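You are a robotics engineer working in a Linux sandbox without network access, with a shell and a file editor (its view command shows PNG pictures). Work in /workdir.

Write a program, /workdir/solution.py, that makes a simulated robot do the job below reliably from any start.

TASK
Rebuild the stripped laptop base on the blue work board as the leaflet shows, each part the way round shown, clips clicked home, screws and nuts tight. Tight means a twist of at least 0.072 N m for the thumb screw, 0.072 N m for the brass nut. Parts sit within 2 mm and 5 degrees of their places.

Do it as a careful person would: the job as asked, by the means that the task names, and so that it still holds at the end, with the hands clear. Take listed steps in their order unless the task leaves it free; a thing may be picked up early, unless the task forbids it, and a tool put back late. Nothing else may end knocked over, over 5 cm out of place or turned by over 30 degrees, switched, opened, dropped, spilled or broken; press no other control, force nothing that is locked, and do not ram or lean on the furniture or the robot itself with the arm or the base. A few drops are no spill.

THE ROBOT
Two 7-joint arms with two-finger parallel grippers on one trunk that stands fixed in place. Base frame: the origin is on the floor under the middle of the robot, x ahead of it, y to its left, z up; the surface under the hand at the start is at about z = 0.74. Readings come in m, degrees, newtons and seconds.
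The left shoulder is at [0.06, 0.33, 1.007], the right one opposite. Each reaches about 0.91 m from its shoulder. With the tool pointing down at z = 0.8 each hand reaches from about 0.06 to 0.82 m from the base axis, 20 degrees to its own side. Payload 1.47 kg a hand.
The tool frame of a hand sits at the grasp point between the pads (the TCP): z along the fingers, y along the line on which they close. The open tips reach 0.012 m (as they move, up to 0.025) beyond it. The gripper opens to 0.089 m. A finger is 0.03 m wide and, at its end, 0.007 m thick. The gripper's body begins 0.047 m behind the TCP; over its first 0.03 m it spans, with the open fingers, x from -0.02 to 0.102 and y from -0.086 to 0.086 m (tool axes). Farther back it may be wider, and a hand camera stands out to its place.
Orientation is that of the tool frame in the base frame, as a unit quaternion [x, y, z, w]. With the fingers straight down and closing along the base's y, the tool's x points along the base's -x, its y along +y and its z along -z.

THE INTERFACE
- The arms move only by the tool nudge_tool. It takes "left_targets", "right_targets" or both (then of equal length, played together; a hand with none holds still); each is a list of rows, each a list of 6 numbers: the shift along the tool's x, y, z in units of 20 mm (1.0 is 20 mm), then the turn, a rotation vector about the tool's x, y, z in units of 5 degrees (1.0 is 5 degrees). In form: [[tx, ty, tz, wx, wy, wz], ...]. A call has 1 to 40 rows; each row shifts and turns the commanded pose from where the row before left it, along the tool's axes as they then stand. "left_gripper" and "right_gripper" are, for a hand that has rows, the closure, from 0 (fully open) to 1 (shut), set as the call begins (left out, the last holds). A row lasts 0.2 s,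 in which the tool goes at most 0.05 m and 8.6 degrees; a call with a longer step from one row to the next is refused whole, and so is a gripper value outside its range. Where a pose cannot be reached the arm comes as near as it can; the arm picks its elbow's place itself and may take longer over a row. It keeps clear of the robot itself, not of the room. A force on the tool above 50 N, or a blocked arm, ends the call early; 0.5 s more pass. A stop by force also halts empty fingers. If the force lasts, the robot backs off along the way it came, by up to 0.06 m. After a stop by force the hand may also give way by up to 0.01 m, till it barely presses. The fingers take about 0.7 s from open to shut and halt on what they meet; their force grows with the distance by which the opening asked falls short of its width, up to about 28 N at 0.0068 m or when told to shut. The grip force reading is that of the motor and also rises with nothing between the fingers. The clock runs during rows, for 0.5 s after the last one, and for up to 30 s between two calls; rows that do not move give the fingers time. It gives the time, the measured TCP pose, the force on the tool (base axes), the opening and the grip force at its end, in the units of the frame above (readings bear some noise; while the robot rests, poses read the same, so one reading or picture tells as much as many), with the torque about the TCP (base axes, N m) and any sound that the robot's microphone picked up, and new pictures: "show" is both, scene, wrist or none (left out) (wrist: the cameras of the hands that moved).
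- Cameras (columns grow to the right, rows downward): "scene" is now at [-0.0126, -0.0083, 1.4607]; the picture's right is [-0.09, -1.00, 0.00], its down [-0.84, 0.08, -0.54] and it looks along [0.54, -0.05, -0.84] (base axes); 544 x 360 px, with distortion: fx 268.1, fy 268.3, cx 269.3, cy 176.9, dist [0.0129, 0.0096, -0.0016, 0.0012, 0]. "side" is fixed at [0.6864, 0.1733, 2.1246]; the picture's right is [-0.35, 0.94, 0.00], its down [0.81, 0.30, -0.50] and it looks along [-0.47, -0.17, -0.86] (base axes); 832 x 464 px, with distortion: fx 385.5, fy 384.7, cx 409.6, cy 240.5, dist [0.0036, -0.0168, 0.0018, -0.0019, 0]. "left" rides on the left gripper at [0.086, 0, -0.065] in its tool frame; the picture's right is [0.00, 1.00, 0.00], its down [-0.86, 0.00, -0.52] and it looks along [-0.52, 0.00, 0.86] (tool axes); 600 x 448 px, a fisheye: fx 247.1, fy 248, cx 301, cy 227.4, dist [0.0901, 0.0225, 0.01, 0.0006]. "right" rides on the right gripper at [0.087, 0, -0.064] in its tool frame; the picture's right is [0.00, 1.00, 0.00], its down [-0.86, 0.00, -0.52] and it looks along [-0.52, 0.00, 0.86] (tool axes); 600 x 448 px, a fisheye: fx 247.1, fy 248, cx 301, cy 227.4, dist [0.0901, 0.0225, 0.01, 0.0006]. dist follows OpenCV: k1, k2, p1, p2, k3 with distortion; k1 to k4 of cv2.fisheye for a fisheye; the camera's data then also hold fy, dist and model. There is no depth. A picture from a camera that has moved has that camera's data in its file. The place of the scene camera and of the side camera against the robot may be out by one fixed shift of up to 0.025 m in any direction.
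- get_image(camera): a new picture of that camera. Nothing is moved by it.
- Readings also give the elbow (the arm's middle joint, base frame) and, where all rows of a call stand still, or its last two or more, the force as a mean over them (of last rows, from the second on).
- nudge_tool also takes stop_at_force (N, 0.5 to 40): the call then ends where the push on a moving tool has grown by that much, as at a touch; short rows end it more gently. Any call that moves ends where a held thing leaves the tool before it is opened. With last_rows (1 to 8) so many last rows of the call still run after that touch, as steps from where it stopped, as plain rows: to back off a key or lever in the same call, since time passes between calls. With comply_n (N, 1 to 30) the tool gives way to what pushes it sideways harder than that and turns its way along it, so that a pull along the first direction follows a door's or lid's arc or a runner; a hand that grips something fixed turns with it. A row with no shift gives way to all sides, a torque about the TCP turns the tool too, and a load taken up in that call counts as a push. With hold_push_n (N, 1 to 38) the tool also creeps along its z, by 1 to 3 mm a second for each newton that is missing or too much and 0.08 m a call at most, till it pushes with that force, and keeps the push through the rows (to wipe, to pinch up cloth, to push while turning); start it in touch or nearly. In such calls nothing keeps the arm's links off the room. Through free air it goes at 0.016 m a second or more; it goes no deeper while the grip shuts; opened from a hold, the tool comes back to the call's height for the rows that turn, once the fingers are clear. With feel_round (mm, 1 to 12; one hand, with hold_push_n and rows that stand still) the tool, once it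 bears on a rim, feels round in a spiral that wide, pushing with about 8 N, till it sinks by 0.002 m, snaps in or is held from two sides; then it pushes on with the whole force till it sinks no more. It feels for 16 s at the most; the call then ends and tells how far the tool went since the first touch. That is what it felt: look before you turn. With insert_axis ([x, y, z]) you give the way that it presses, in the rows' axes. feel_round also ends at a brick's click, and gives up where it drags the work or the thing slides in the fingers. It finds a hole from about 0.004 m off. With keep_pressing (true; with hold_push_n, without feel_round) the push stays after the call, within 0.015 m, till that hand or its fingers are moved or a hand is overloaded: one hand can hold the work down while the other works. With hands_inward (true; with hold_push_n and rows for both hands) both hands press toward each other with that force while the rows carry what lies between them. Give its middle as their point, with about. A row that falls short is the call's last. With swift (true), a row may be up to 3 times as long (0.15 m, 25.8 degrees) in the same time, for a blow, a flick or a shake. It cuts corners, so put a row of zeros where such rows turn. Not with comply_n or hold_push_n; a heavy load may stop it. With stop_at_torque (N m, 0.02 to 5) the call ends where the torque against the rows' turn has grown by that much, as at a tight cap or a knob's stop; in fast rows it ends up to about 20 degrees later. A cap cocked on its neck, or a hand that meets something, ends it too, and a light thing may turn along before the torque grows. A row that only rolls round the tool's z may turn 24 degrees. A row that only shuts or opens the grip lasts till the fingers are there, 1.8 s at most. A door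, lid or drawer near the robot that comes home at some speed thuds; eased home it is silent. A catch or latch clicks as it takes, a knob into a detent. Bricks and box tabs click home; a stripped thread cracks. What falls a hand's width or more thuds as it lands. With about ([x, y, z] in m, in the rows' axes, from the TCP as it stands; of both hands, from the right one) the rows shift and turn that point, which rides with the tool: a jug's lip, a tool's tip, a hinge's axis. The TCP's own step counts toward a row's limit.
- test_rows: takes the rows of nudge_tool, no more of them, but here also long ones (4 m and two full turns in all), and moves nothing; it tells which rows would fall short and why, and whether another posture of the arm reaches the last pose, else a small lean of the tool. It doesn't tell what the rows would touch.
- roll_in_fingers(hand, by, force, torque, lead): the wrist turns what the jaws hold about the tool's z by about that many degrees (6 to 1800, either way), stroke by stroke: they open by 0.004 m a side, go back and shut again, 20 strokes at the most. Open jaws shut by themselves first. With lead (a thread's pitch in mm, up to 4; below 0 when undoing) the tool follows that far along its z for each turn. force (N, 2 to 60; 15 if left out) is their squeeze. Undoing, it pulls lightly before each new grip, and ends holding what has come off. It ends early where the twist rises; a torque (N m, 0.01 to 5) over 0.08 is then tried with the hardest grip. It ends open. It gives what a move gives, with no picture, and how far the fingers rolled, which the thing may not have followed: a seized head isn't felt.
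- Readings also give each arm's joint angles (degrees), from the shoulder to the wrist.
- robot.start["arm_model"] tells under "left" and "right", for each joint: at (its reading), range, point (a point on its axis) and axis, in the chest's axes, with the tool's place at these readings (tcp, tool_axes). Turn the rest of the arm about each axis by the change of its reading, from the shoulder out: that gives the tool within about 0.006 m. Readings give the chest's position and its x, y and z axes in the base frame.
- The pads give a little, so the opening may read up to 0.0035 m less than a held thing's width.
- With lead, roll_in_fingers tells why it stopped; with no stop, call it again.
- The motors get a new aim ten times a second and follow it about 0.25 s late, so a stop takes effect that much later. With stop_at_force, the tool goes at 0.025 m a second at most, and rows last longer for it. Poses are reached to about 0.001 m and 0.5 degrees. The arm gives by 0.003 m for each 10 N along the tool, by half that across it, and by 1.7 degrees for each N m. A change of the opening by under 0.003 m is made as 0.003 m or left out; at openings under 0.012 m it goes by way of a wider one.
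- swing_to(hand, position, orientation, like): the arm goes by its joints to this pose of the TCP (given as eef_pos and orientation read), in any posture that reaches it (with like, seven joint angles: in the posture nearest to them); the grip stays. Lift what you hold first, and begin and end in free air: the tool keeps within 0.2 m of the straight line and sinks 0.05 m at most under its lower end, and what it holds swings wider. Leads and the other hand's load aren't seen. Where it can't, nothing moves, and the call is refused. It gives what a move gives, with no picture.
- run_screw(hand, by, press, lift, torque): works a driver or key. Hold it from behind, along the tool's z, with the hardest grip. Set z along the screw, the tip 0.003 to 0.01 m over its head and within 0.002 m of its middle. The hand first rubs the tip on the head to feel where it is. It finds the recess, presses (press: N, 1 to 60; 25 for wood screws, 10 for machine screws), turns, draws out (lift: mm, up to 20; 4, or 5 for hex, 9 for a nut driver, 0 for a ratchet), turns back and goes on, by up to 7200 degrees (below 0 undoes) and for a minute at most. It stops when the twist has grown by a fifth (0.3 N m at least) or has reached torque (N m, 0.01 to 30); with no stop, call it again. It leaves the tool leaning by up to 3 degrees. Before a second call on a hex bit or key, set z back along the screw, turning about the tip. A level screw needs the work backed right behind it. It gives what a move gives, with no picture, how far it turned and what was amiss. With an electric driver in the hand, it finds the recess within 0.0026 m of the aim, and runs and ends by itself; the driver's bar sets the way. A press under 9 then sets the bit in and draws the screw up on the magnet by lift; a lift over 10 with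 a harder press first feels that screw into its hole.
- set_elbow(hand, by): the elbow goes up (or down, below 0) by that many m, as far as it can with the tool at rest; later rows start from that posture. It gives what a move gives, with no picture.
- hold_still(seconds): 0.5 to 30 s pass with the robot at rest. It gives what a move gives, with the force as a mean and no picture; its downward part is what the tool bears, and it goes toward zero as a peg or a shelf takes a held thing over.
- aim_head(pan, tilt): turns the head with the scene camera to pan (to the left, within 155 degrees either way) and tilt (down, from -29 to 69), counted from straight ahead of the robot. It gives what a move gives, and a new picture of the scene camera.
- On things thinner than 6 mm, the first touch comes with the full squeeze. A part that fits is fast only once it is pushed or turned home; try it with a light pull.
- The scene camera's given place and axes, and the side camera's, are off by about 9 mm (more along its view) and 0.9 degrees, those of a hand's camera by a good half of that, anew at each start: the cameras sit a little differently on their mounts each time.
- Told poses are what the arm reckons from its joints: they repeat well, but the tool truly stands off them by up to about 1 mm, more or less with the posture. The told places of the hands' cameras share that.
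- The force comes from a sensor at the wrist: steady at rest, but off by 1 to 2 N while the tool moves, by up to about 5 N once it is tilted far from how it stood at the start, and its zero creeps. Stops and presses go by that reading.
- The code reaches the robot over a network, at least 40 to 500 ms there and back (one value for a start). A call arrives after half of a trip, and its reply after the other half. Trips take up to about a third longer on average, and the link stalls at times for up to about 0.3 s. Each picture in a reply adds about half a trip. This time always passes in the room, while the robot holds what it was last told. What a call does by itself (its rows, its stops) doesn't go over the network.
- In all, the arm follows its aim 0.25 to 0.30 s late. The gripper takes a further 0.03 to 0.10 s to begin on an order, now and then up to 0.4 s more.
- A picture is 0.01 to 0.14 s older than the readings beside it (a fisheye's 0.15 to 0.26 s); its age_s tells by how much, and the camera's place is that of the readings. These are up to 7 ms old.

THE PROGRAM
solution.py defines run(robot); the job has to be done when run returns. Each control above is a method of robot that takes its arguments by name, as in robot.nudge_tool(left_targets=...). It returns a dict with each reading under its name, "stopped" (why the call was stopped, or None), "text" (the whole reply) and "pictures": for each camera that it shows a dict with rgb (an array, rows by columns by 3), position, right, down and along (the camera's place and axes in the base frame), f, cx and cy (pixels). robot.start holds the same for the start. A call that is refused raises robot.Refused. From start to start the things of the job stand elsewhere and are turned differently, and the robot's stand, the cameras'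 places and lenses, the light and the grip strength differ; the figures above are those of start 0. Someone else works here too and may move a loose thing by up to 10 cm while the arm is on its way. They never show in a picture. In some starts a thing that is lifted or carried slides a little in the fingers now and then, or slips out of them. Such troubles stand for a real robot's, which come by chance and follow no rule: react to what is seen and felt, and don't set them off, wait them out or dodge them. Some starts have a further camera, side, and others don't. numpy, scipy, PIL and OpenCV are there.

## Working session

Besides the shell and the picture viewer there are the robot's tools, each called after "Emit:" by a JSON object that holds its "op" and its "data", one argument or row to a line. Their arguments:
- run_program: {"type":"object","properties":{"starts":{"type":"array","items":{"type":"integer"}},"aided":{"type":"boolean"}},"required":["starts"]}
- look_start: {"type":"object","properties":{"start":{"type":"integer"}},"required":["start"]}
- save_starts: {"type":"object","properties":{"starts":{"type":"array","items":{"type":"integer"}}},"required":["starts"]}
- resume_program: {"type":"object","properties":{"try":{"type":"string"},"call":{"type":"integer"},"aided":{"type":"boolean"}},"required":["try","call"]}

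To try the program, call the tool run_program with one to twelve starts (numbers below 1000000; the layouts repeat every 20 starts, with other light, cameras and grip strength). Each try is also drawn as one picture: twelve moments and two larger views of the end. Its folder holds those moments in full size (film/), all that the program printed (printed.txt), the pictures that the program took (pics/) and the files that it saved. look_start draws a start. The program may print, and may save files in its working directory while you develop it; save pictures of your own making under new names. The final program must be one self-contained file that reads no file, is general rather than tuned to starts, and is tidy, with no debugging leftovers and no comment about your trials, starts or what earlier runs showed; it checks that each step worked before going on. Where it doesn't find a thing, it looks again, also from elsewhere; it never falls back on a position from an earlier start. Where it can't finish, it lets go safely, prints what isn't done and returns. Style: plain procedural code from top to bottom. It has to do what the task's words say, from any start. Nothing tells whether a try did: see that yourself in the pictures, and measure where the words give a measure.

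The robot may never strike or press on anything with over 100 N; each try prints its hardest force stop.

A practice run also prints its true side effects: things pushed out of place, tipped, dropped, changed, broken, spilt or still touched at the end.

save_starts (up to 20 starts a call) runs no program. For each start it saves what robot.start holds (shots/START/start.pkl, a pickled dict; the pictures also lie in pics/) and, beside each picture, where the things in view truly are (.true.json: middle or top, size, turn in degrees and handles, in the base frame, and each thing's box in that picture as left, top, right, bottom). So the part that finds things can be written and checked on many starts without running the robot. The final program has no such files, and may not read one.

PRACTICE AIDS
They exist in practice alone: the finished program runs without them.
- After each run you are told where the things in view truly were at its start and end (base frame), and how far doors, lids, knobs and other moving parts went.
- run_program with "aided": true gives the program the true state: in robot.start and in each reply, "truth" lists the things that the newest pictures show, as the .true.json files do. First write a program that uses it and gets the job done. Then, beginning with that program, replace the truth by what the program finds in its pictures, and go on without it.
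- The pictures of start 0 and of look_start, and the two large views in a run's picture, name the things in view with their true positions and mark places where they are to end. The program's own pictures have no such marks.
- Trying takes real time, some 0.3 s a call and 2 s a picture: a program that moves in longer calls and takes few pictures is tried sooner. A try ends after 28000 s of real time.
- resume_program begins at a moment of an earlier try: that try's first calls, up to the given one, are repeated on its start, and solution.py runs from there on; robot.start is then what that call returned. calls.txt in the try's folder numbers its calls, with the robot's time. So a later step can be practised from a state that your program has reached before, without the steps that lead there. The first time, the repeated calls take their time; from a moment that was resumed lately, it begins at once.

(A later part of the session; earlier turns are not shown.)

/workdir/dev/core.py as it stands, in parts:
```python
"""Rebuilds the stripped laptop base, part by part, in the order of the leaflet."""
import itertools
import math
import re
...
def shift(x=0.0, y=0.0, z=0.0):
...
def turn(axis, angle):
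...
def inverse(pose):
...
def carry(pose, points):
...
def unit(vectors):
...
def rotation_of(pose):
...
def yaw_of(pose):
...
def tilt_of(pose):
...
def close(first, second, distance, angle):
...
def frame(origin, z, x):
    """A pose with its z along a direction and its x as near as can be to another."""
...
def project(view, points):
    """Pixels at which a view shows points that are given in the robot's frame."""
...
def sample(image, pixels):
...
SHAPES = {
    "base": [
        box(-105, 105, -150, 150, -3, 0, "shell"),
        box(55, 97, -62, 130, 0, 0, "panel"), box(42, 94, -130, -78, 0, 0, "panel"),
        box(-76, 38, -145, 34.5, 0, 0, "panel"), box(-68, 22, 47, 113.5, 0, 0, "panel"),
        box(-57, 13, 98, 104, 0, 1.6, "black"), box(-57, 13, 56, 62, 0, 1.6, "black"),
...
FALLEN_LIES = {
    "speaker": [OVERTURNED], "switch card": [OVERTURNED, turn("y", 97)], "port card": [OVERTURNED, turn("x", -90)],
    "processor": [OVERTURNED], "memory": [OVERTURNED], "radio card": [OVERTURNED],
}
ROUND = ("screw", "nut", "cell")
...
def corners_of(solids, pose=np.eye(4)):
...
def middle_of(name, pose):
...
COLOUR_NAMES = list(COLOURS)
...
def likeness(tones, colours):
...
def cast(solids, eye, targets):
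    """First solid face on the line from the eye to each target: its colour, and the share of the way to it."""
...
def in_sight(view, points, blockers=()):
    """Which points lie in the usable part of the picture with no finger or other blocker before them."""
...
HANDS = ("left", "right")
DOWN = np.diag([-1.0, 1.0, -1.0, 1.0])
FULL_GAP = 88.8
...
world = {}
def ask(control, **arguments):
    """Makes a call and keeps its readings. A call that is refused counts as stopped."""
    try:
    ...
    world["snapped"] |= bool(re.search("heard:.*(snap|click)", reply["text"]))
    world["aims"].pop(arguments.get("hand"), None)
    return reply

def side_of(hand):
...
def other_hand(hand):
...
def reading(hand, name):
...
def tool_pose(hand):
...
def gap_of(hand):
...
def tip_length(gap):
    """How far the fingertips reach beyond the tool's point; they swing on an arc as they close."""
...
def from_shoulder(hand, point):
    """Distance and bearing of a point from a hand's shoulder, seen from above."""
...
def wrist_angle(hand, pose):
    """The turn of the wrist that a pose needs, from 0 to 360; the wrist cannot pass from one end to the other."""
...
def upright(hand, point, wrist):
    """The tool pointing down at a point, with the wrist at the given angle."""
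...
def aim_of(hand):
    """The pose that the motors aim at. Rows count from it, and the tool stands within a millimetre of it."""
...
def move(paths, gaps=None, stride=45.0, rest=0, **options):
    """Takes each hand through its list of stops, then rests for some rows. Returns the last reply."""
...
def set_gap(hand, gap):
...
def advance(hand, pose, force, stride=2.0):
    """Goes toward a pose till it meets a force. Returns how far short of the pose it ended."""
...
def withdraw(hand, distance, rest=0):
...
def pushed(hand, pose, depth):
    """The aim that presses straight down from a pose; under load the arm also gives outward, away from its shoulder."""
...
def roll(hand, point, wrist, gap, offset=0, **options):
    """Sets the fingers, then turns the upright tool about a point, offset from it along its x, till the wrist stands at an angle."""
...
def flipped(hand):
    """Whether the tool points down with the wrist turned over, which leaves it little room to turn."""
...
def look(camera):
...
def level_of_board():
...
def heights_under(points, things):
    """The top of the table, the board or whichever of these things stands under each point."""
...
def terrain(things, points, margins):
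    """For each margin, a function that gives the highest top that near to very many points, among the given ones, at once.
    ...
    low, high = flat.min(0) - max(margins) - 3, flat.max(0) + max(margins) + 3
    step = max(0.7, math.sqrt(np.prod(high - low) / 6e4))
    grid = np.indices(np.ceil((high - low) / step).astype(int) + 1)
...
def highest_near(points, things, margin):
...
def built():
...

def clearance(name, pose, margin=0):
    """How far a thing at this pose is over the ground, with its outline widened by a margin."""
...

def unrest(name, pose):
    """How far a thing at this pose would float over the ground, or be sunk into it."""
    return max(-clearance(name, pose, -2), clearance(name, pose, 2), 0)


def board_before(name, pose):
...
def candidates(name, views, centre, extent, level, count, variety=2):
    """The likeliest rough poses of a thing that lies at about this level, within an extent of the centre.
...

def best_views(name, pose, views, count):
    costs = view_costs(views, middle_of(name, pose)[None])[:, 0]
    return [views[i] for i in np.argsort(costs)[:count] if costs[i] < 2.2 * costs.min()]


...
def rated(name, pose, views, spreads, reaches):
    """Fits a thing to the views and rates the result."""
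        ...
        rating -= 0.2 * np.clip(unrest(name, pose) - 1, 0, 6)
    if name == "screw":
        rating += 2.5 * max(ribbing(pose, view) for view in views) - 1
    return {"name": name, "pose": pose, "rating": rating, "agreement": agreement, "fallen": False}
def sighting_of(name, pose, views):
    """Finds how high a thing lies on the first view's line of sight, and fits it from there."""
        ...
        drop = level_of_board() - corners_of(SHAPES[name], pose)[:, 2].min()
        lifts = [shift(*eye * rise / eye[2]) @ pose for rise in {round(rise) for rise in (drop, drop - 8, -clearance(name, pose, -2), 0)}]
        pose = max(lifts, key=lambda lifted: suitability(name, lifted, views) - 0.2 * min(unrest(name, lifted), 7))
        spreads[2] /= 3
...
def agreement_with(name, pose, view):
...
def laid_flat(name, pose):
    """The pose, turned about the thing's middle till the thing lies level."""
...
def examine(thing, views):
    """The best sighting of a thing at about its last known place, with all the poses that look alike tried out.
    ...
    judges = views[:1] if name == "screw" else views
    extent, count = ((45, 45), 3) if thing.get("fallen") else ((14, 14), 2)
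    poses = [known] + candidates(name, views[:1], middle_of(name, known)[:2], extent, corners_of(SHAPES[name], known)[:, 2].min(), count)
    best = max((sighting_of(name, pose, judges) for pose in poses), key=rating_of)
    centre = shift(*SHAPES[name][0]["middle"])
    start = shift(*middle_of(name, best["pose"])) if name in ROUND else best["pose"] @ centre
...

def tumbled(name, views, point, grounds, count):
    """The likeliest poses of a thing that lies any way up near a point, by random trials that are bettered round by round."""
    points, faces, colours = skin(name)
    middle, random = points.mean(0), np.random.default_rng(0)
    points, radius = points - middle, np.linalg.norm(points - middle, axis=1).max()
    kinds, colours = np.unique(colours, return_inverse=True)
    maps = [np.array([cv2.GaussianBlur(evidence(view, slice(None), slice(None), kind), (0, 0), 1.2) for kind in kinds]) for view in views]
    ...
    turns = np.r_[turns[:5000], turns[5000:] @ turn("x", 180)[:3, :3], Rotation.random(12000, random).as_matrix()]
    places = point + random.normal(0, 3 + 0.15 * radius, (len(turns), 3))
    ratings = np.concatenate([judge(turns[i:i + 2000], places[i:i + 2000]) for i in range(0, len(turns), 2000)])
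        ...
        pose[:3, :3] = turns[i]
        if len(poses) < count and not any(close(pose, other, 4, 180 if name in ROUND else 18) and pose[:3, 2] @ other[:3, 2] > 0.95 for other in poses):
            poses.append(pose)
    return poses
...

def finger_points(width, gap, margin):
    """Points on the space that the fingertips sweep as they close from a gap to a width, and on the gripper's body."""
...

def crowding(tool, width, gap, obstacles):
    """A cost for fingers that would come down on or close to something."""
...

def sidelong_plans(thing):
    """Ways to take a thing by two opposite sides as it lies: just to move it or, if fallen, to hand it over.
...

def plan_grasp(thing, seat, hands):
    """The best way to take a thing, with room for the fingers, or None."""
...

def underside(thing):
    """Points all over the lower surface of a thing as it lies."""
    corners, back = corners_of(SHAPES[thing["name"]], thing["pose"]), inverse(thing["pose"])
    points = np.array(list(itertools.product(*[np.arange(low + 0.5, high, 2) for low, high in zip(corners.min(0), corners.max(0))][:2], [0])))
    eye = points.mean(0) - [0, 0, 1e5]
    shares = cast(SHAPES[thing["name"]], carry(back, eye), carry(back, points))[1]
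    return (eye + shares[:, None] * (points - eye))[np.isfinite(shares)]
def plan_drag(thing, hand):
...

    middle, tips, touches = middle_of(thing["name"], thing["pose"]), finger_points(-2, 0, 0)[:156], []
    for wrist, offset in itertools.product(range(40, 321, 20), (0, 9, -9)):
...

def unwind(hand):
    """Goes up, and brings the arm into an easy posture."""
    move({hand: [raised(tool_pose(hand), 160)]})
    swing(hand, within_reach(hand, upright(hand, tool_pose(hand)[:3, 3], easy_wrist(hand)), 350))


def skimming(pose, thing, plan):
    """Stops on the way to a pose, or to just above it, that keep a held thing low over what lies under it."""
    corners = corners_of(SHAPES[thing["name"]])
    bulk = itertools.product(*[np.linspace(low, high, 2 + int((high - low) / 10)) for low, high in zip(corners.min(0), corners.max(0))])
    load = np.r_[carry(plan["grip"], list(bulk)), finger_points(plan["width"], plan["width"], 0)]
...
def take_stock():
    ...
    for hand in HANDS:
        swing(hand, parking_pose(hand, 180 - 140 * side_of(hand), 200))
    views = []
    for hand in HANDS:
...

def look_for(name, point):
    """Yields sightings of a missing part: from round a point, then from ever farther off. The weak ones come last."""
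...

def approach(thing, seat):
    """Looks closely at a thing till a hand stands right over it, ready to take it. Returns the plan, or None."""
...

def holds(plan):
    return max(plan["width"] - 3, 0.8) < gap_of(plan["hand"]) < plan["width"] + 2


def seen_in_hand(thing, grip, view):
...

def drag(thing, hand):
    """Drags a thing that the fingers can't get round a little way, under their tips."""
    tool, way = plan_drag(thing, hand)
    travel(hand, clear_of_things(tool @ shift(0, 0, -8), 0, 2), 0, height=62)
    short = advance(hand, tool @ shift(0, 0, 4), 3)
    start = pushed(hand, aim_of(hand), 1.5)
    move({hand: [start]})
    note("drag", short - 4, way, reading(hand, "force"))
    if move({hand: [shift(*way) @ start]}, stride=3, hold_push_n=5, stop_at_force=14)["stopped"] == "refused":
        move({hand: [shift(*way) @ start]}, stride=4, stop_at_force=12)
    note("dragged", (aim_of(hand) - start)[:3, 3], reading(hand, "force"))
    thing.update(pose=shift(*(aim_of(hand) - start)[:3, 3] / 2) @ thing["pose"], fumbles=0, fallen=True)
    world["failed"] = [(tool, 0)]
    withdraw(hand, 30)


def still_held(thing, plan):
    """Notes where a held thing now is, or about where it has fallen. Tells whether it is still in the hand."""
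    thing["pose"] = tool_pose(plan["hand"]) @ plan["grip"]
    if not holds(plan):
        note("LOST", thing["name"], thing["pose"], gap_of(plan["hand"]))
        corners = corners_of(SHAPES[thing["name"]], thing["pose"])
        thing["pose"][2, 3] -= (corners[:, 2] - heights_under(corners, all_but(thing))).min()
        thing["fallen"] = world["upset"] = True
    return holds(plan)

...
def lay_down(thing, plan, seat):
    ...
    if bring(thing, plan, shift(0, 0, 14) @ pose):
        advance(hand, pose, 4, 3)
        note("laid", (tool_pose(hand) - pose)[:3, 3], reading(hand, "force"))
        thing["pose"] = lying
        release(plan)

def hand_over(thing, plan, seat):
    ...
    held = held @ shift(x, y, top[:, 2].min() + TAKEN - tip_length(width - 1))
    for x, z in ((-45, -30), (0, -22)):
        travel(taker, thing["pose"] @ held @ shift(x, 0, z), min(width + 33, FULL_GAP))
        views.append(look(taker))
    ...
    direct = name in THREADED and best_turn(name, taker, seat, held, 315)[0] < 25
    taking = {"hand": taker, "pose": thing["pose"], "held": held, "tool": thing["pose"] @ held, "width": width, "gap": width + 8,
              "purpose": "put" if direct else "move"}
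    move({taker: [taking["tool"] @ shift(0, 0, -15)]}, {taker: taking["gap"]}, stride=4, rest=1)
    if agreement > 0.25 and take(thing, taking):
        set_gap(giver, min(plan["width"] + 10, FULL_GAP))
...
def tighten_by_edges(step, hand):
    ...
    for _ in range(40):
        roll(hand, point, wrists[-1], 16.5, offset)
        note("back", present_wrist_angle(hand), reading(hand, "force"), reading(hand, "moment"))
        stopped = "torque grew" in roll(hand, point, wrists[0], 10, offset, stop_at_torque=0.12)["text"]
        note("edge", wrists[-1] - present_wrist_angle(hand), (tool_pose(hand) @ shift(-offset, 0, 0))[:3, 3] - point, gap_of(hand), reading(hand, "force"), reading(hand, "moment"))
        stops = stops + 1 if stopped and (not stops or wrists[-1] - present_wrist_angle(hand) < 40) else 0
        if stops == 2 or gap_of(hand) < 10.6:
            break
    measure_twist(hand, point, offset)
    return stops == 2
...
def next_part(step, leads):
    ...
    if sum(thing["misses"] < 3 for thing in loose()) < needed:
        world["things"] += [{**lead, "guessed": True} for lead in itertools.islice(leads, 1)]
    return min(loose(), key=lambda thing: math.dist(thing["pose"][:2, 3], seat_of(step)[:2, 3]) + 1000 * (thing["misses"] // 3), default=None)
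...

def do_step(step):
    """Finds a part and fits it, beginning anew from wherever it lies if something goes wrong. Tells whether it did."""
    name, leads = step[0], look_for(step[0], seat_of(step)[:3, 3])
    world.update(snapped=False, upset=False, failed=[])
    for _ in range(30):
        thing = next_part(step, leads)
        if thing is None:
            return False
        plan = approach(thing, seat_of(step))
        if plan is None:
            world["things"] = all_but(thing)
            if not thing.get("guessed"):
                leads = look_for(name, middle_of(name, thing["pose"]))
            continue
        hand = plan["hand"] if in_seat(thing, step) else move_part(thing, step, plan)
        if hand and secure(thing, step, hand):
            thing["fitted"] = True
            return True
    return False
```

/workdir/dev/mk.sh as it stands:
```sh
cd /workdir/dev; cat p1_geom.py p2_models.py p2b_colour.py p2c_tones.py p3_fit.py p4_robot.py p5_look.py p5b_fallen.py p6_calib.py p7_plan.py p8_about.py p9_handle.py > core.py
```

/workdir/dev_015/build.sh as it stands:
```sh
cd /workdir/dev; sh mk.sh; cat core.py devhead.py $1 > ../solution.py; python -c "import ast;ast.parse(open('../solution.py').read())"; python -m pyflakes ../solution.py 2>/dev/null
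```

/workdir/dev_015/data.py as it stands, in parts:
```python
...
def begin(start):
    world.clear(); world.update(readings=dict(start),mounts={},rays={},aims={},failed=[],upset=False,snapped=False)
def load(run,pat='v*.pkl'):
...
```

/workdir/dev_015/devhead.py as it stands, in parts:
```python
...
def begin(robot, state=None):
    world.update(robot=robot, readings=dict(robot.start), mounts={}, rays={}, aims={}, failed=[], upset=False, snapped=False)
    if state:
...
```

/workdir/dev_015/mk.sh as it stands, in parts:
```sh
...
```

```bash
cd /workdir/dev; python - <<'EOF'
from ed import *
sub('p1_geom.py','import itertools\n','import functools\nimport itertools\n')
# ---- p4
sub('p4_robot.py','''    world["aims"].pop(arguments.get("hand"), None)''','''    world["slipped"] |= "left the tool" in reply["text"]
    world["aims"].pop(arguments.get("hand"), None)''')
fun('p4_robot.py','swing','''
def swing(hand, pose, like=None):
    """Goes by the joints to a pose in free air, by default with the elbow above the line from shoulder to hand. Tells whether it could."""
    side = side_of(hand)
    like = like or [-side * from_shoulder(hand, pose[:3, 3])[1], 5, 0, 110, 0, 65, side * (wrist_angle(hand, pose) - 180)]
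    orientation = Rotation.from_matrix(pose[:3, :3]).as_quat().tolist()
    return ask("swing_to", hand=hand, position=(pose[:3, 3] / 1000).tolist(), orientation=orientation, like=like)["stopped"] != "refused"
''')
# ---- p5
sub('p5_look.py','np.prod(high - low) / 6e4','np.prod(high - low) / 1.2e5')
fun('p5_look.py','clearance','''
@functools.cache
def skin(name):
    """Points all over a thing's surface, the way that each faces with its share of the area as length, and their colours."""
    corners, parts = corners_of(SHAPES[name]), []
    low, size = corners.min(0), np.ptp(corners, axis=0)
    step = math.sqrt(size @ np.roll(size, 1) / (400 if name == "heat sink" else 110))
    for normal in np.r_[np.eye(3), -np.eye(3)]:
        counts = np.where(normal, 1, np.ceil(size / step)).astype(int)
        cells = low + size * (np.indices(counts).reshape(3, -1).T + 0.5) / counts
        eye = cells.mean(0) + 1e5 * normal
        colours, shares = cast(SHAPES[name], eye, cells)
        hit = np.isfinite(shares)
        area = np.prod(np.where(normal, 1, size / counts))
        parts.append((eye + shares[hit, None] * (cells[hit] - eye), np.tile(area * normal, (hit.sum(), 1)), colours[hit]))
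    points, faces, colours = (np.concatenate(column) for column in zip(*parts))
    return points, faces * 3 / np.abs(faces).sum(), colours


def centre_of(thing):
    return carry(thing["pose"], skin(thing["name"])[0].mean(0))


def clearances(name, pose, margin):
    """Points of a thing as offsets from its middle, and how far each is over the ground if the outline is widened by a margin."""
    points = np.r_[corners_of(SHAPES[name], pose), carry(pose, skin(name)[0])]
    offsets = points - middle_of(name, pose)
    return offsets, points[:, 2] - heights_under(points + margin * unit(offsets * [1, 1, 0]), built())


def tottering(offsets, gaps):
    """How far a thing could still sink, or tip over to some side."""
    ways = np.array([turn("z", bearing)[:2, 0] for bearing in range(0, 360, 45)])
    return np.max([np.where(offsets[..., :2] @ way > -1.5, gaps, np.inf).min(-1) for way in ways], 0)
''')
fun('p5_look.py','unrest','''
def unrest(name, pose):
    """How far a thing at this pose is from lying at rest on the ground."""
    return max(-clearances(name, pose, -2)[1].min(), tottering(*clearances(name, pose, 2)), 0)
''')
sub('p5_look.py','''        lifts = [shift(*eye * rise / eye[2]) @ pose for rise in {round(rise) for rise in (drop, drop - 8, -clearance(name, pose, -2), 0)}]
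''','''        rises = {round(rise) for rise in (drop, drop - 8, -clearances(name, pose, -2)[1].min(), 0)}
        lifts = [shift(*eye * rise / eye[2]) @ pose for rise in rises]
''')
sub('p5_look.py','''    if name == "screw":
        rating += 2.5''','''    if name in FALLEN_LIES and pose[2, 2] < -0.5:
        rating -= 0.4
    if name == "screw":
        rating += 2.5''')
s=open('p5b_fallen.py').read()
t=s[s.index('def tumbled'):]
t=t.replace('def tumbled(name, views, point, grounds, count):','def tumbled(thing, views, count):').replace('near a point, by','near its last known place, by')
t=t.replace('''    points, faces, colours = skin(name)
''','''    name, centre = thing["name"], centre_of(thing)
    points, faces, colours = skin(name)
''').replace('''    kinds, colours =''','''    grounds = terrain(all_but(thing), centre + np.array([[1], [-1]]) * (25 + 1.5 * radius), [-1.5, 1.5])
    kinds, colours =''').replace('places = point + random.normal(0, 3 + 0.15 * radius','places = centre + random.normal(0, 4 + 0.15 * radius')
t=t.replace('''        if len(poses) < count and not any(close(pose, other, 4, 180 if name in ROUND else 18) and pose[:3, 2] @ other[:3, 2] > 0.95 for other in poses):
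''','''        alike = [close(pose, other, 4, 180 if name in ROUND else 18) and pose[:3, 2] @ other[:3, 2] > 0.95 for other in poses]
        if len(poses) < count and not any(alike):
''')
sub('p5_look.py','def best_views(',t.rstrip()+'\n\n\ndef best_views(')
open('p5b_fallen.py','w').write('')
sub('p5_look.py','''    extent, count = ((45, 45), 3) if thing.get("fallen") else ((14, 14), 2)
    poses = [known] + candidates(name, views[:1], middle_of(name, known)[:2], extent, corners_of(SHAPES[name], known)[:, 2].min(), count)
    best = max((sighting_of(name, pose, judges) for pose in poses), key=rating_of)
''','''    extent, count = ((22, 22), 3) if thing["fallen"] else ((14, 14), 2)
    poses = [known] + candidates(name, views[:1], middle_of(name, known)[:2], extent, corners_of(SHAPES[name], known)[:, 2].min(), count)
    sightings = [sighting_of(name, pose, judges) for pose in poses]
    if thing["fallen"]:
        sightings += [rated(name, pose, judges, [3, 3, 3, 7, 7, 7], (6, 6, 2.5, 1.5)) for pose in tumbled(thing, views, 14)]
    best = max(sightings, key=rating_of)
''')
# ---- p7
fun('p7_plan.py','finger_points','''
@functools.cache
def finger_points(width, gap, margin):
    """Points on the space that the fingers sweep as they close from a gap to a width: under their tips, then higher up."""
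    xs = np.linspace(-15 - margin, 15 + margin, 13)
    ys = np.linspace(width / 2 + 1, gap / 2 + 7 + margin, 6)
    tip = tip_length(width)
    points = [(x, y, tip) for x in xs for y in ys] + [(x, y, tip - back) for x in xs[[0, -1]] for y in ys for back in (5, 10, 20, 30)]
    return np.array([(x, side * y, z) for x, y, z in points + [(102, 30, -45), (0, 86, -45)] for side in (1, -1)])


def fingertip_points(width, gap):
    return finger_points(width, gap, 0)[:2 * 13 * 6]
''')
fun('p7_plan.py','crowding','''
def crowding(tool, width, gap, tops):
    """A cost for fingers that would come down on or close to something."""
    cost = 0.0
    for margin, weight in ((0.5, 30), (2.5, 2)):
        points = carry(tool, finger_points(width, gap, margin))
        depths = tops(points) + 0.2 - points[:, 2]
        cost += weight * (np.clip(depths.max(), 0, 1) + np.mean(np.clip(depths, 0, 4)))
    return cost
''')
fun('p7_plan.py','sidelong_plans','''
def square_axes(thing):
    """The tool's axes, in a thing's frame, for each way to come from above and square to the thing's sides."""
    down = -laid_flat(thing["name"], thing["pose"])[2, :3]
    on_end = abs(down[2]) > 0.5
    first = frame([0, 0, 0], down, [1, 0, 0] if on_end else [0, 0, -1])
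    return [first @ turn("z", angle) for angle in range(0, 360, 30 if on_end and thing["name"] in ROUND else 90)]


def handing_plans(thing):
    """Ways to take an overturned thing so that its top stays free for the other hand; of a thin thing, one end does."""
    name = thing["name"]
    for axes, rise in itertools.product(square_axes(thing), (-1, 0.3, 2.2, OFFERED - 0.8, 8.5)):
        corners = corners_of(SHAPES[name], inverse(axes))
        bottom, height = corners[:, 2].max(), np.ptp(corners[:, 2])
        held, met = (corners[corners[:, 2] < bottom - rise - over] for over in (1.1, -0.3))
        if rise > height * (0.45 if name in ROUND else 0.65) or np.ptp(met[:, 1]) > min(np.ptp(held[:, 1]) + 0.8, FULL_GAP - 4):
            continue
        width, y = np.ptp(held[:, 1]), (held[:, 1].min() + held[:, 1].max()) / 2
        face = held[np.abs(held[:, 1] - y) > width / 2 - 0.5, 0]
        middle, xs = (face.min() + face.max()) / 2, []
        if axes[2, 2] > 0.5 and rise == OFFERED - 0.8:
            xs = [middle]
        elif axes[2, 2] > 0.5 and height < OFFERED:
            xs = [middle + 17, middle - 17]
        elif axes[2, 0] < -0.5 and np.ptp(corners[:, 0]) > OFFERED + 3:
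            xs = [corners[:, 0].min() + OFFERED + 15]
        for x in xs:
            yield {"pose": thing["pose"], "held": axes @ shift(x, y, bottom - rise - tip_length(width - 1)), "width": width,
                   "purpose": "hand over", "cost": abs(rise - min(2.2, height - 4)) / 3}


def pinch(points, x, tip):
    """Fingers close on a thing's points, given in their axes. Returns their gap's middle and width and a cost for a poor hold, or None."""
    held, met = (points[(np.abs(points[:, 0] - x) < 15 + more) & (points[:, 2] < tip + more)] for more in (-0.8, 0.4))
    if len(held) < 4 or not 4 < np.ptp(met[:, 1]) < min(np.ptp(held[:, 1]) + 0.8, FULL_GAP - 4):
        return None
    width, y = np.ptp(held[:, 1]), (held[:, 1].min() + held[:, 1].max()) / 2
    touches = [held[side * (held[:, 1] - y) > width / 2 - 0.4] for side in (1, -1)]
    low, high = np.max([touch.min(0) for touch in touches], 0), np.min([touch.max(0) for touch in touches], 0)
    if low[0] > high[0] + 1 or low[2] > high[2] + 0.3 * width:
        return None
    return y, width, 2 * max(low[2] - tip + 3, 0) + 0.3 * abs(np.clip(0, low[0], high[0])) + 0.15 * abs(x)


def moving_plans(thing):
    """Ways to take a thing as it lies, just to move it. If it is tilted, the tool may stand more upright than the thing."""
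    edges = [edge for solid in SHAPES[thing["name"]] if not solid["printed"] for edge in solid["edges"]]
    rim = np.concatenate([np.linspace(start, end, 2 + int(math.dist(start, end) / 2)) for start, end, *_ in edges])
    down = -thing["pose"][2, :3]
    for square in square_axes(thing):
        for share in (0, 0.5, 1) if square[:3, 2] @ down < 0.99 else (0,):
            axes = frame(skin(thing["name"])[0].mean(0), share * down + (1 - share) * square[:3, 2], square[:3, 0])
            points = carry(inverse(axes), rim)
            for x, rise in itertools.product((0, 6, -6, 10, -10, 13, -13, 17, -17), (-1, 0.3, 1.3, 2.5, 4.2, 6, 7.7, 9.4, 11)):
                tip = points[np.abs(points[:, 0] - x) < 15, 2].max(initial=-99) - rise
                if hold := pinch(points, x, tip):
                    y, width, cost = hold
                    yield {"pose": thing["pose"], "held": axes @ shift(x, y, tip - tip_length(width - 1)), "width": width,
                           "purpose": "move", "cost": 27 + cost + 2 * share + 0.2 * abs(rise - 2)}
''')
fun('p7_plan.py','plan_grasp','''
def rate_plan(plan, tops):
    """A plan made complete: with the best opening, and with the fingertips on the ground if they come that near to it."""
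    tips = carry(plan["tool"], fingertip_points(plan["width"], plan["width"] + 4))
    sunk = np.percentile(tops(tips) - tips[:, 2], 70)
    grounded = -0.8 < sunk < 2.2
    tool, rated_gaps = shift(0, 0, sunk * grounded) @ plan["tool"], []
    for play_room, extra in ((9, 0), (6, 0.7), (3.5, 2.5)):
        gap = min(plan["width"] + play_room, FULL_GAP)
        crowded = crowding(shift(0, 0, 0.8 * grounded) @ tool, plan["width"], gap, tops)
        rated_gaps.append((plan["cost"] + extra + crowded + setbacks(tool, gap) + 1.5 * max(sunk, 0) * grounded, gap, crowded))
    cost, gap, crowded = min(rated_gaps)
    return {**plan, "tool": tool, "held": inverse(plan["pose"]) @ tool, "cost": cost, "gap": gap, "grounded": grounded, "crowded": crowded > 15}


def plan_grasp(thing, seat, hands):
    """The best way to take a thing, with room for the fingers, or None."""
    name, plans, best = thing["name"], [], None
    others = [] if name in ("heat sink", "mainboard") else [*handing_plans(thing), *moving_plans(thing)]
    for hand in hands:
        onward = min(strain(other_hand(hand), upright(other_hand(hand), seat[:3, 3], 180)), 40) * (name in THREADED)
        for plan in others + (list(upright_plans(thing, seat, hand)) if tilt_of(thing["pose"]) < 45 else []):
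            tool = plan["pose"] @ plan["held"]
            cost = plan["cost"] + effort(hand, tool) + onward * (plan["purpose"] == "hand over")
            plans.append({**plan, "hand": hand, "tool": tool, "cost": cost})
    tops = terrain(all_but(thing), middle_of(name, thing["pose"]) + [[130], [-130]], [0])[0]
    for plan in sorted(plans, key=lambda plan: plan["cost"]):
        if best and plan["cost"] > best["cost"]:
            break
        plan = rate_plan(plan, tops)
        best = plan if best is None or plan["cost"] < best["cost"] else best
    return best
''')
sub('p7_plan.py','finger_points(-2, 0, 0)[:156], []','fingertip_points(-2, 0), []')
fun('p7_plan.py','underside','''
def underside(thing):
    """Points all over the lower surface of a thing as it lies."""
    points, faces, _ = skin(thing["name"])
    return carry(thing["pose"], points[unit(faces) @ thing["pose"][2, :3] < -0.3])
''')
# ---- p8
fun('p8_about.py','unwind','''
def unwind(hand):
    """Goes up, and brings the arm into an easy posture."""
    move({hand: [raised(tool_pose(hand), 160)]})
    pose = within_reach(hand, upright(hand, tool_pose(hand)[:3, 3], easy_wrist(hand)), 350)
    if not swing(hand, pose):
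        move({hand: [pose]})
        if flipped(hand) or not close(tool_pose(hand), pose, 5, 3):
            any(swing(hand, parking_pose(hand, wrist, 260)) for wrist in (180, 90, 270))
''')
sub('p8_about.py','''        swing(hand, parking_pose(hand, 180 - 140 * side_of(hand), 200))
''','''        pose = parking_pose(hand, 180 - 140 * side_of(hand), 200)
        if not swing(hand, pose):
            move({hand: [pose]})
''')
fun('p8_about.py','look_for','''
def overview(hand):
    """A picture of the base and its surroundings from high above, always from the same place."""
    park(other_hand(hand))
    travel(hand, within_reach(hand, shift(*on_board(-40, 0, 172)) @ turn("z", 180) @ DOWN), FULL_GAP, 3)
    return look(hand)


def changed_places(name, before, after):
    """Points at which two overviews differ and the later one has a thing's colours, the clearest first."""
    grid = carry(world["board"]["pose"], np.mgrid[-220:150:1.25, -330:330:1.25, 0:1][..., 0].transpose(1, 2, 0))
    grid[..., 2] = highest_near(grid, built(), 2) + 2
    old, new = (cv2.GaussianBlur(sample(view["tones"], project(view, grid)), (0, 0), 0.8) for view in (before, after))
    beyond = np.maximum(new - cv2.dilate(old, np.ones((3, 3))), cv2.erode(old, np.ones((3, 3))) - new).clip(0)
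    changes = np.clip(np.linalg.norm(beyond / [0.08, 0.07, 0.04], axis=-1) - 0.7, 0, 1)
    changes *= np.max([likeness(new, colour) for colour in set(skin(name)[2]) - {COLOUR_NAMES.index("any")}], 0)
    changes *= in_sight(after, grid.reshape(-1, 3)).reshape(changes.shape)
    size = np.sort(np.ptp(skin(name)[0], axis=0))
    changes = cv2.GaussianBlur(changes, (0, 0), math.sqrt(size[1] * size[2]) / 4)
    for _ in range(3):
        place = grid.reshape(-1, 3)[changes.argmax()]
        note("change", place, changes.max())
        if changes.max() > 0.04:
            yield place
        changes[np.linalg.norm(grid - place, axis=-1) < 10 + 0.7 * size[2]] = 0


def look_for(name, point, before):
    """Yields sightings of a missing part: where the overview has changed, round a point, then ever farther off. The weak ones come last."""
    for place in changed_places(name, before, overview(before["camera"])):
        yield {"name": name, "pose": shift(*place - skin(name)[0].mean(0) * [1, 1, 0]), "rating": 2, "misses": 0, "fumbles": 0}
    centres, weak = [on_board(x, y, 0) for x in (-125, 35) for y in (-375, -125, 125, 375)], []
    for centre in [point] + sorted(centres, key=lambda centre: math.dist(centre, point)):
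        found = search(name, survey_round(centre), 2, centre, (125, 140), (0, 10))
        weak += [sighting for sighting in found if sighting["rating"] <= 2]
        yield from (sighting for sighting in found if sighting["rating"] > 2)
    yield from sorted(weak, key=rating_of, reverse=True)[:3]
''')
# ---- p9
fun('p9_handle.py','above','''
def above(hand, thing, tool, back=70):
    """A pose with the camera close over a thing, or less far back, and the wrist turned as for the given pose of the tool."""
    height = max(corners_of(SHAPES[thing["name"]], thing["pose"])[:, 2].max(), level_of_board() + 15) + 42
    pose = shift(*centre_of(thing)[:2], height) @ turn("z", yaw_of(tool @ DOWN)) @ DOWN
    return clear_of_things(within_reach(hand, pose @ shift(-back, 0, 0)), FULL_GAP, 10)
''')
fun('p9_handle.py','approach','''
def size_up(thing, hand, tool):
    """Takes first pictures of a thing: one from above, and more if it has fallen or is in doubt. Returns them, or None if it isn't there."""
    views = []
    park(other_hand(hand))
    for back in (70, 5) if thing["fallen"] else (70,):
        travel(hand, above(hand, thing, tool, back), FULL_GAP)
        views.append(look_at(hand, thing))
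    sighting = examine(thing, views)
    if thing["name"] in ("jack", "nut") and credible(sighting, 0) and (sighting["rating"] < 3.5 or tilt_of(sighting["pose"]) > 30):
        thing.update(sighting)
        views += look_round(hand, thing)
        sighting = examine(thing, views)
    if not credible(sighting, 0):
        return None
    thing.update(sighting)
    return views


def stand_over(thing, seat, hand, views):
    """Brings a hand right over a thing, with a look at each stop. Returns the plan, or None if the thing isn't there any more."""
    name = thing["name"]
    for moves in range(4):
        plan = plan_grasp(thing, seat, [hand])
        if plan is None:
            return None
        ready = clear_of_things(plan["tool"] @ shift(0, 0, -22), plan["gap"] + 25, 4)
        note("plan", plan["hand"], plan["purpose"], plan["held"], plan["gap"], plan["cost"], plan["grounded"], plan["crowded"])
        if moves and close(ready, tool_pose(hand), 8, 12):
            break
        travel(hand, ready, min(plan["gap"] + 25, FULL_GAP), height=62)
        if moves < 3:
            views.append(look_at(hand, thing))
            sighting = examine(thing, views)
            if not credible(sighting, 0.8) or agreement_with(name, sighting["pose"], views[-1]) < 0.25 and not thing.get("doubted"):
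                return None
            thing.update(sighting)
    move({hand: [ready @ shift(0, 0, 3)]}, {hand: plan["gap"]}, stride=4, rest=1)
    return plan


def approach(thing, seat):
    """Looks closely at a thing till the better hand stands right over it, ready to take it. Returns the plan, or None."""
    hand = min(HANDS, key=lambda hand: strain(hand, upright(hand, centre_of(thing), 180)))
    plan = plan_grasp(thing, seat, HANDS)
    for doubted in (False, True):
        hand, tool = (plan["hand"], plan["tool"]) if plan else (hand, upright(hand, centre_of(thing), 180))
        views = size_up(thing, hand, tool)
        if views is None:
            return None
        plan = plan_grasp(thing, seat, HANDS)
        mine = plan if plan is None or plan["hand"] == hand else plan_grasp(thing, seat, [hand])
        if plan and (doubted or mine["cost"] < plan["cost"] + 10):
            thing["doubted"] = doubted
            if ready := stand_over(thing, seat, hand, views):
                return ready
        note("AGAIN")
        thing["fallen"] = True
    return None
''')
fun('p9_handle.py','holds','''
def holds(plan):
    return max(plan["width"] - 3, 0.8) < gap_of(plan["hand"]) < plan["width"] + 2 and not world["slipped"]
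''')
fun('p9_handle.py','take','''
def lower_round(thing, plan):
    """Lowers the open fingers round a thing. Tells whether they got there.

    Beside a thing that is thin or low they feel for the ground, and beside the heat sink's pipe for its plate."""
    beyond = 4 if thing["name"] == "heat sink" else 2.5 * plan["grounded"]
    short = advance(plan["hand"], plan["tool"] @ shift(0, 0, beyond), 4, 4) - beyond
    note("down", short, (inverse(plan["tool"]) @ tool_pose(plan["hand"]))[:3, 3], gap_of(plan["hand"]), reading(plan["hand"], "force"))
    arrived = short < max(beyond - 0.5, 2)
    if arrived and beyond and short > 0.7 - beyond:
        plan["tool"] = plan["tool"] @ shift(0, 0, -short)
    return arrived


def shut(thing, plan):
    """Shuts the fingers on a thing; on the ground they press down meanwhile, so that they don't ride up over its edge."""
    hand, start, presses = plan["hand"], aim_of(plan["hand"]), plan["grounded"] and thing["name"] in LIGHTLY_HELD
    world["slipped"] = False
    if presses:
        move({hand: [pushed(hand, start, DEV.get("preload", 1.5))]})
        note("preload", DEV.get("preload"), reading(hand, "force"))
    for squeeze in DEV.get("squeezes", (2, 8)) if thing["name"] in LIGHTLY_HELD else (8,):
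        set_gap(hand, max(plan["width"] - squeeze, 0))
    if presses:
        note("pinched", gap_of(hand), (tool_pose(hand) - start)[:3, 3], reading(hand, "force"))
        move({hand: [start]})


def take(thing, plan):
    """Takes hold of a thing, and notes how it sits in the hand. Tells whether it holds."""
    hand = plan["hand"]
    if lower_round(thing, plan):
        shut(thing, plan)
        error = inverse(tool_pose(hand)) @ plan["tool"]
        note("shut", error, gap_of(hand), reading(hand, "force"), reading(hand, "grasp_force"))
        if holds(plan):
            view = look(hand)
            plan["grip"] = shift(error[0, 3], 0, error[2, 3]) @ turn("y", rotation_of(error)[1]) @ inverse(plan["held"])
            plan["seen"] = seen_in_hand(thing, plan["grip"], view)[0]
            plan["surface"] = surface_of(thing, plan["seen"], view)
            note("in hand", (plan["seen"] - plan["grip"])[:3, 3], rotation_of(plan["seen"] @ inverse(plan["grip"])))
            thing.update(pose=plan["pose"], guessed=False, fumbles=0)
            world["snapped"] = False
            return True
        set_gap(hand, plan["gap"])
    world["failed"].append((plan["tool"], plan["gap"]))
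    thing.update(misses=thing["misses"] + (0.3 if thing["rating"] > 3 else 1), fumbles=thing["fumbles"] + 1, fallen=True)
    world["upset"] = True
    withdraw(hand, 30)
    return False
''')
fun('p9_handle.py','drag','''
def drag(thing, hand):
    """Drags a thing that the fingers can't get round a little way, under their tips."""
    tool, way = plan_drag(thing, hand)
    travel(hand, clear_of_things(tool @ shift(0, 0, -8), 0, 2), 0, height=62)
    if move({hand: [tool @ shift(0, 0, 6)]}, stride=2, stop_at_force=3)["stopped"]:
        start = pushed(hand, aim_of(hand), 1.5)
        move({hand: [start]})
        note("drag", (start - tool)[2, 3], way, reading(hand, "force"))
        move({hand: [shift(*way) @ start]}, stride=2, hold_push_n=5, stop_at_force=14)
        note("dragged", (aim_of(hand) - start)[:3, 3], reading(hand, "force"))
        thing["pose"] = shift(*(aim_of(hand) - start)[:3, 3] / 2) @ thing["pose"]
    thing.update(fumbles=0, fallen=True)
    world["failed"] = [(tool, 0)]
    withdraw(hand, 30)
''')
fun('p9_handle.py','still_held','''
def still_held(thing, plan):
    """Notes where a held thing now is, or where it was lost. Tells whether it is still in the hand."""
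    thing["pose"] = tool_pose(plan["hand"]) @ plan["grip"]
    if not holds(plan):
        note("LOST", thing["name"], thing["pose"], gap_of(plan["hand"]))
        thing["lost"] = world["upset"] = True
    return holds(plan)
''')
sub('p9_handle.py','''        advance(hand, pose, 4, 3)
        note("laid", (tool_pose(hand) - pose)[:3, 3], reading(hand, "force"))
        thing["pose"] = lying
        release(plan)''','''        height = corners_of(SHAPES[name], thing["pose"])[:, 2].min() - place[2]
        move({hand: [shift(0, 0, -height - 0.5) @ aim_of(hand)]}, stride=3, stop_at_force=4)
        note("laid", (tool_pose(hand) - pose)[:3, 3], reading(hand, "force"))
        if still_held(thing, plan):
            thing["fallen"] = True
            release(plan)''')
sub('p9_handle.py','''    for x, z in ((-45, -30), (0, -22)):
        travel(taker''','''    posture = [15, 14, 0, 140, 98, 85, -154] if inverted else [40, 35, -25, 105, 85, 60, -130]
    swing(taker, thing["pose"] @ held @ shift(-45, 0, -90), posture)
    for x, z in ((-45, -30), (0, -22)):
        travel(taker''')
sub('p9_handle.py','''"gap": width + 8,
              "purpose"''','''"gap": width + 8,
              "grounded": False, "purpose"''')
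sub('p9_handle.py','''    if agreement > 0.25 and take(thing, taking):''','''    if agreement > 0.25 and holds(plan) and take(thing, taking):''')
sub('p9_handle.py','''        roll(hand, point, wrists[-1], 16.5, offset)
''','''        roll(hand, point, wrists[-1], 16.5, offset)
        world["aims"].pop(hand)
''')
sub('p9_handle.py','wrists[0], 10, offset, stop_at_torque=0.12)','wrists[0], 4, offset, stop_at_torque=0.12)')
sub('p9_handle.py','''        if stops == 2 or gap_of(hand) < 10.6:
            break
    measure''','''        if stops == 2 or gap_of(hand) < 10.6:
            break
    measure''')
sub('p9_handle.py','''{**lead, "guessed": True}''','''{**lead, "guessed": True, "fallen": True}''')
fun('p9_handle.py','do_step','''
def do_step(step):
    """Finds a part and fits it, beginning anew from wherever it lies if something goes wrong. Tells whether it did."""
    name, before = step[0], overview(min(HANDS, key=lambda hand: math.dist(tool_pose(hand)[:3, 3], on_board(0, 0, 0))))
    leads = look_for(name, seat_of(step)[:3, 3], before)
    world.update(snapped=False, upset=False, failed=[])
    for _ in range(30):
        thing = next_part(step, leads)
        if thing is None:
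            return False
        plan = approach(thing, seat_of(step))
        hand = plan and (plan["hand"] if in_seat(thing, step) else move_part(thing, step, plan))
        if hand and secure(thing, step, hand):
            thing["fitted"] = True
            return True
        if plan is None or thing.get("lost"):
            world["things"] = all_but(thing)
            if not thing.get("guessed"):
                leads = look_for(name, centre_of(thing), before)
        thing["fallen"] = True
    return False
''')
for f in ('z_run.py','devhead.py','data.py'):
    s=open(f).read(); open(f,'w').write(s.replace('upset=False, snapped=False)','upset=False, snapped=False, slipped=False)').replace('upset=False,snapped=False)','upset=False,snapped=False,slipped=False)'))
EOF
sh mk.sh; python lint.py core.py | head; cat > tfall.py <<'EOF'
from data import *
core.note=lambda *a:None
D=pickle.load(open('drops.pkl','rb'))
def setup(i):
    d=D[i]; run=d['run']; name=d['name']; vs=[pic(run,n) for n in d['pics']]
    views=vs[:1]
    for v in vs[1:]:
        if len(views)<2 and math.dist(v['pose'][:3,3],views[0]['pose'][:3,3])>25: views.append(v)
    setw(run,vs[0]); world.update(upset=True,failed=[],aims={})
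    for t in world['things']:
        if t['name']=='memory': t.pop('solids',None)
    c=np.array(d['truth']['centre'])*1000
    loose=[t for t in world['things'] if t['name']==name and not t.get('fitted')]
    if loose:
        me=min(loose,key=lambda t:min(math.dist(t['pose'][:2,3],d['lost'][:2]),math.dist(t['pose'][:2,3],c[:2])))
        world['things']=all_but(me)
    for v in views: v['blockers']=v['blockers'][:1]
    p=c+np.random.default_rng(i).normal(0,3,3); p[2]=highest_near(p[None],built(),2)[0]+2
    thing={'name':name,'pose':shift(*p-skin(name)[0].mean(0)*[1,1,0]),'fallen':True,'rating':2}; world['things'].append(thing); account_for(views,thing)
    return d,name,views,c,thing
def err(d,name,pose):
    c=np.array(d['truth']['centre'])*1000
    t=tilt_of(pose)-d['truth']['tilt']
    return np.linalg.norm(box_middle(name,pose)-c),abs(t)
if __name__=='__main__':
    out={}
    for i in eval(sys.argv[1]):
        d,name,views,c,thing=setup(i); t0=time.time()
        b=examine(thing,views); e=err(d,name,b['pose']); out[i]=b
        ok=e[0]<3.5 and e[1]<9
        print(i,name[:6],'OK' if ok else f'BAD {len(views)}v T{d["truth"]["tilt"]} {np.round(e,0)}',f"{b['rating']:.1f}",f'{time.time()-t0:.0f}s',flush=True)
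    pickle.dump(out,open(f'fall_{sys.argv[2]}.pkl','wb'))
EOF
(python tfall.py "range(0,81,2)" a > fa.txt 2>&1 &) ; python tfall.py "range(1,81,2)" b > fb.txt 2>&1; sleep 25; cat fa.txt fb.txt | sort -n | awk '{printf "%s | ", $0} NR%6==0{print ""}'
```

```text
undefined note in .examine
undefined note in .travel
undefined note in .locate_base
undefined note in .calibrate
undefined note in .search
undefined note in .changed_places
undefined note in .stand_over
undefined note in .approach
undefined note in .lower_round
undefined DEV in .shut
0 proces OK 4.9 2s | 1 fan OK 5.0 7s | 2 speake OK 3.5 7s | 3 speake OK 3.5 7s | 4 speake OK 4.0 6s | 5 speake OK 3.2 8s | 
6 drive OK 4.0 8s | 7 drive OK 4.1 7s | 8 drive OK 4.8 7s | 9 switch OK 4.8 5s | 10 switch OK 3.0 3s | 11 switch OK 5.0 4s | 
12 port c OK 3.2 5s | 13 jack BAD 2v T90 [2. 9.] 4.6 7s | 14 cell BAD 1v T3 [7. 1.] 5.0 2s | 15 memory OK 4.1 6s | 16 proces OK 6.0 4s | 17 heat s OK 4.2 9s | 
18 heat s OK 4.1 5s | 19 memory OK 3.7 6s | 20 memory OK 3.9 7s | 21 proces OK 4.5 5s | 22 proces OK 4.7 5s | 23 proces OK 5.2 4s | 
24 screw OK 6.4 3s | 25 screw OK 5.5 3s | 26 screw BAD 2v T180 [3. 9.] 2.5 4s | 27 mainbo OK 3.7 6s | 28 mainbo OK 3.5 6s | 29 mainbo OK 3.3 8s | 
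30 proces OK 4.9 3s | 31 proces OK 6.1 4s | 32 heat s OK 4.0 10s | 33 heat s OK 4.2 9s | 34 heat s OK 4.0 8s | 35 heat s OK 4.0 10s | 
36 heat s OK 3.1 11s | 37 heat s OK 2.9 10s | 38 heat s OK 3.1 9s | 39 memory OK 4.0 5s | 40 memory OK 3.2 6s | 41 memory OK 3.6 6s | 
42 jack OK 5.5 7s | 43 jack OK 3.6 6s | 44 jack OK 4.2 6s | 45 port c OK 3.4 5s | 46 switch OK 3.9 3s | 47 switch OK 4.6 4s | 
48 drive OK 4.9 7s | 49 speake OK 4.7 7s | 50 proces OK 2.8 4s | 51 proces OK 4.7 4s | 52 proces OK 5.2 4s | 53 proces OK 5.5 4s | 
54 proces OK 5.8 4s | 55 fan OK 5.1 6s | 56 speake BAD 2v T133 [ 3. 13.] 0.8 10s | 57 speake OK 4.6 8s | 58 drive OK 4.5 7s | 59 switch BAD 2v T39 [ 4. 22.] 1.0 3s | 
60 port c OK 4.9 6s | 61 jack OK 3.4 7s | 62 proces OK 4.7 5s | 63 memory OK 4.2 6s | 64 memory OK 3.4 5s | 65 screw BAD 2v T90 [13. 90.] -0.4 4s | 
66 memory OK 3.2 6s | 67 memory OK 3.0 6s | 68 proces OK 5.9 5s | 69 proces OK 5.3 4s | 70 proces OK 5.2 4s | 71 screw BAD 2v T90 [ 4. 90.] 2.0 4s | 
72 switch OK 4.5 4s | 73 switch OK 4.0 4s | 74 port c OK 5.2 5s | 75 port c OK 4.1 5s | 76 jack OK 4.8 7s | 77 jack OK 4.4 6s | 
78 radio  OK 3.2 4s | 79 memory OK 3.7 5s | 80 memory OK 3.2 5s | 
```

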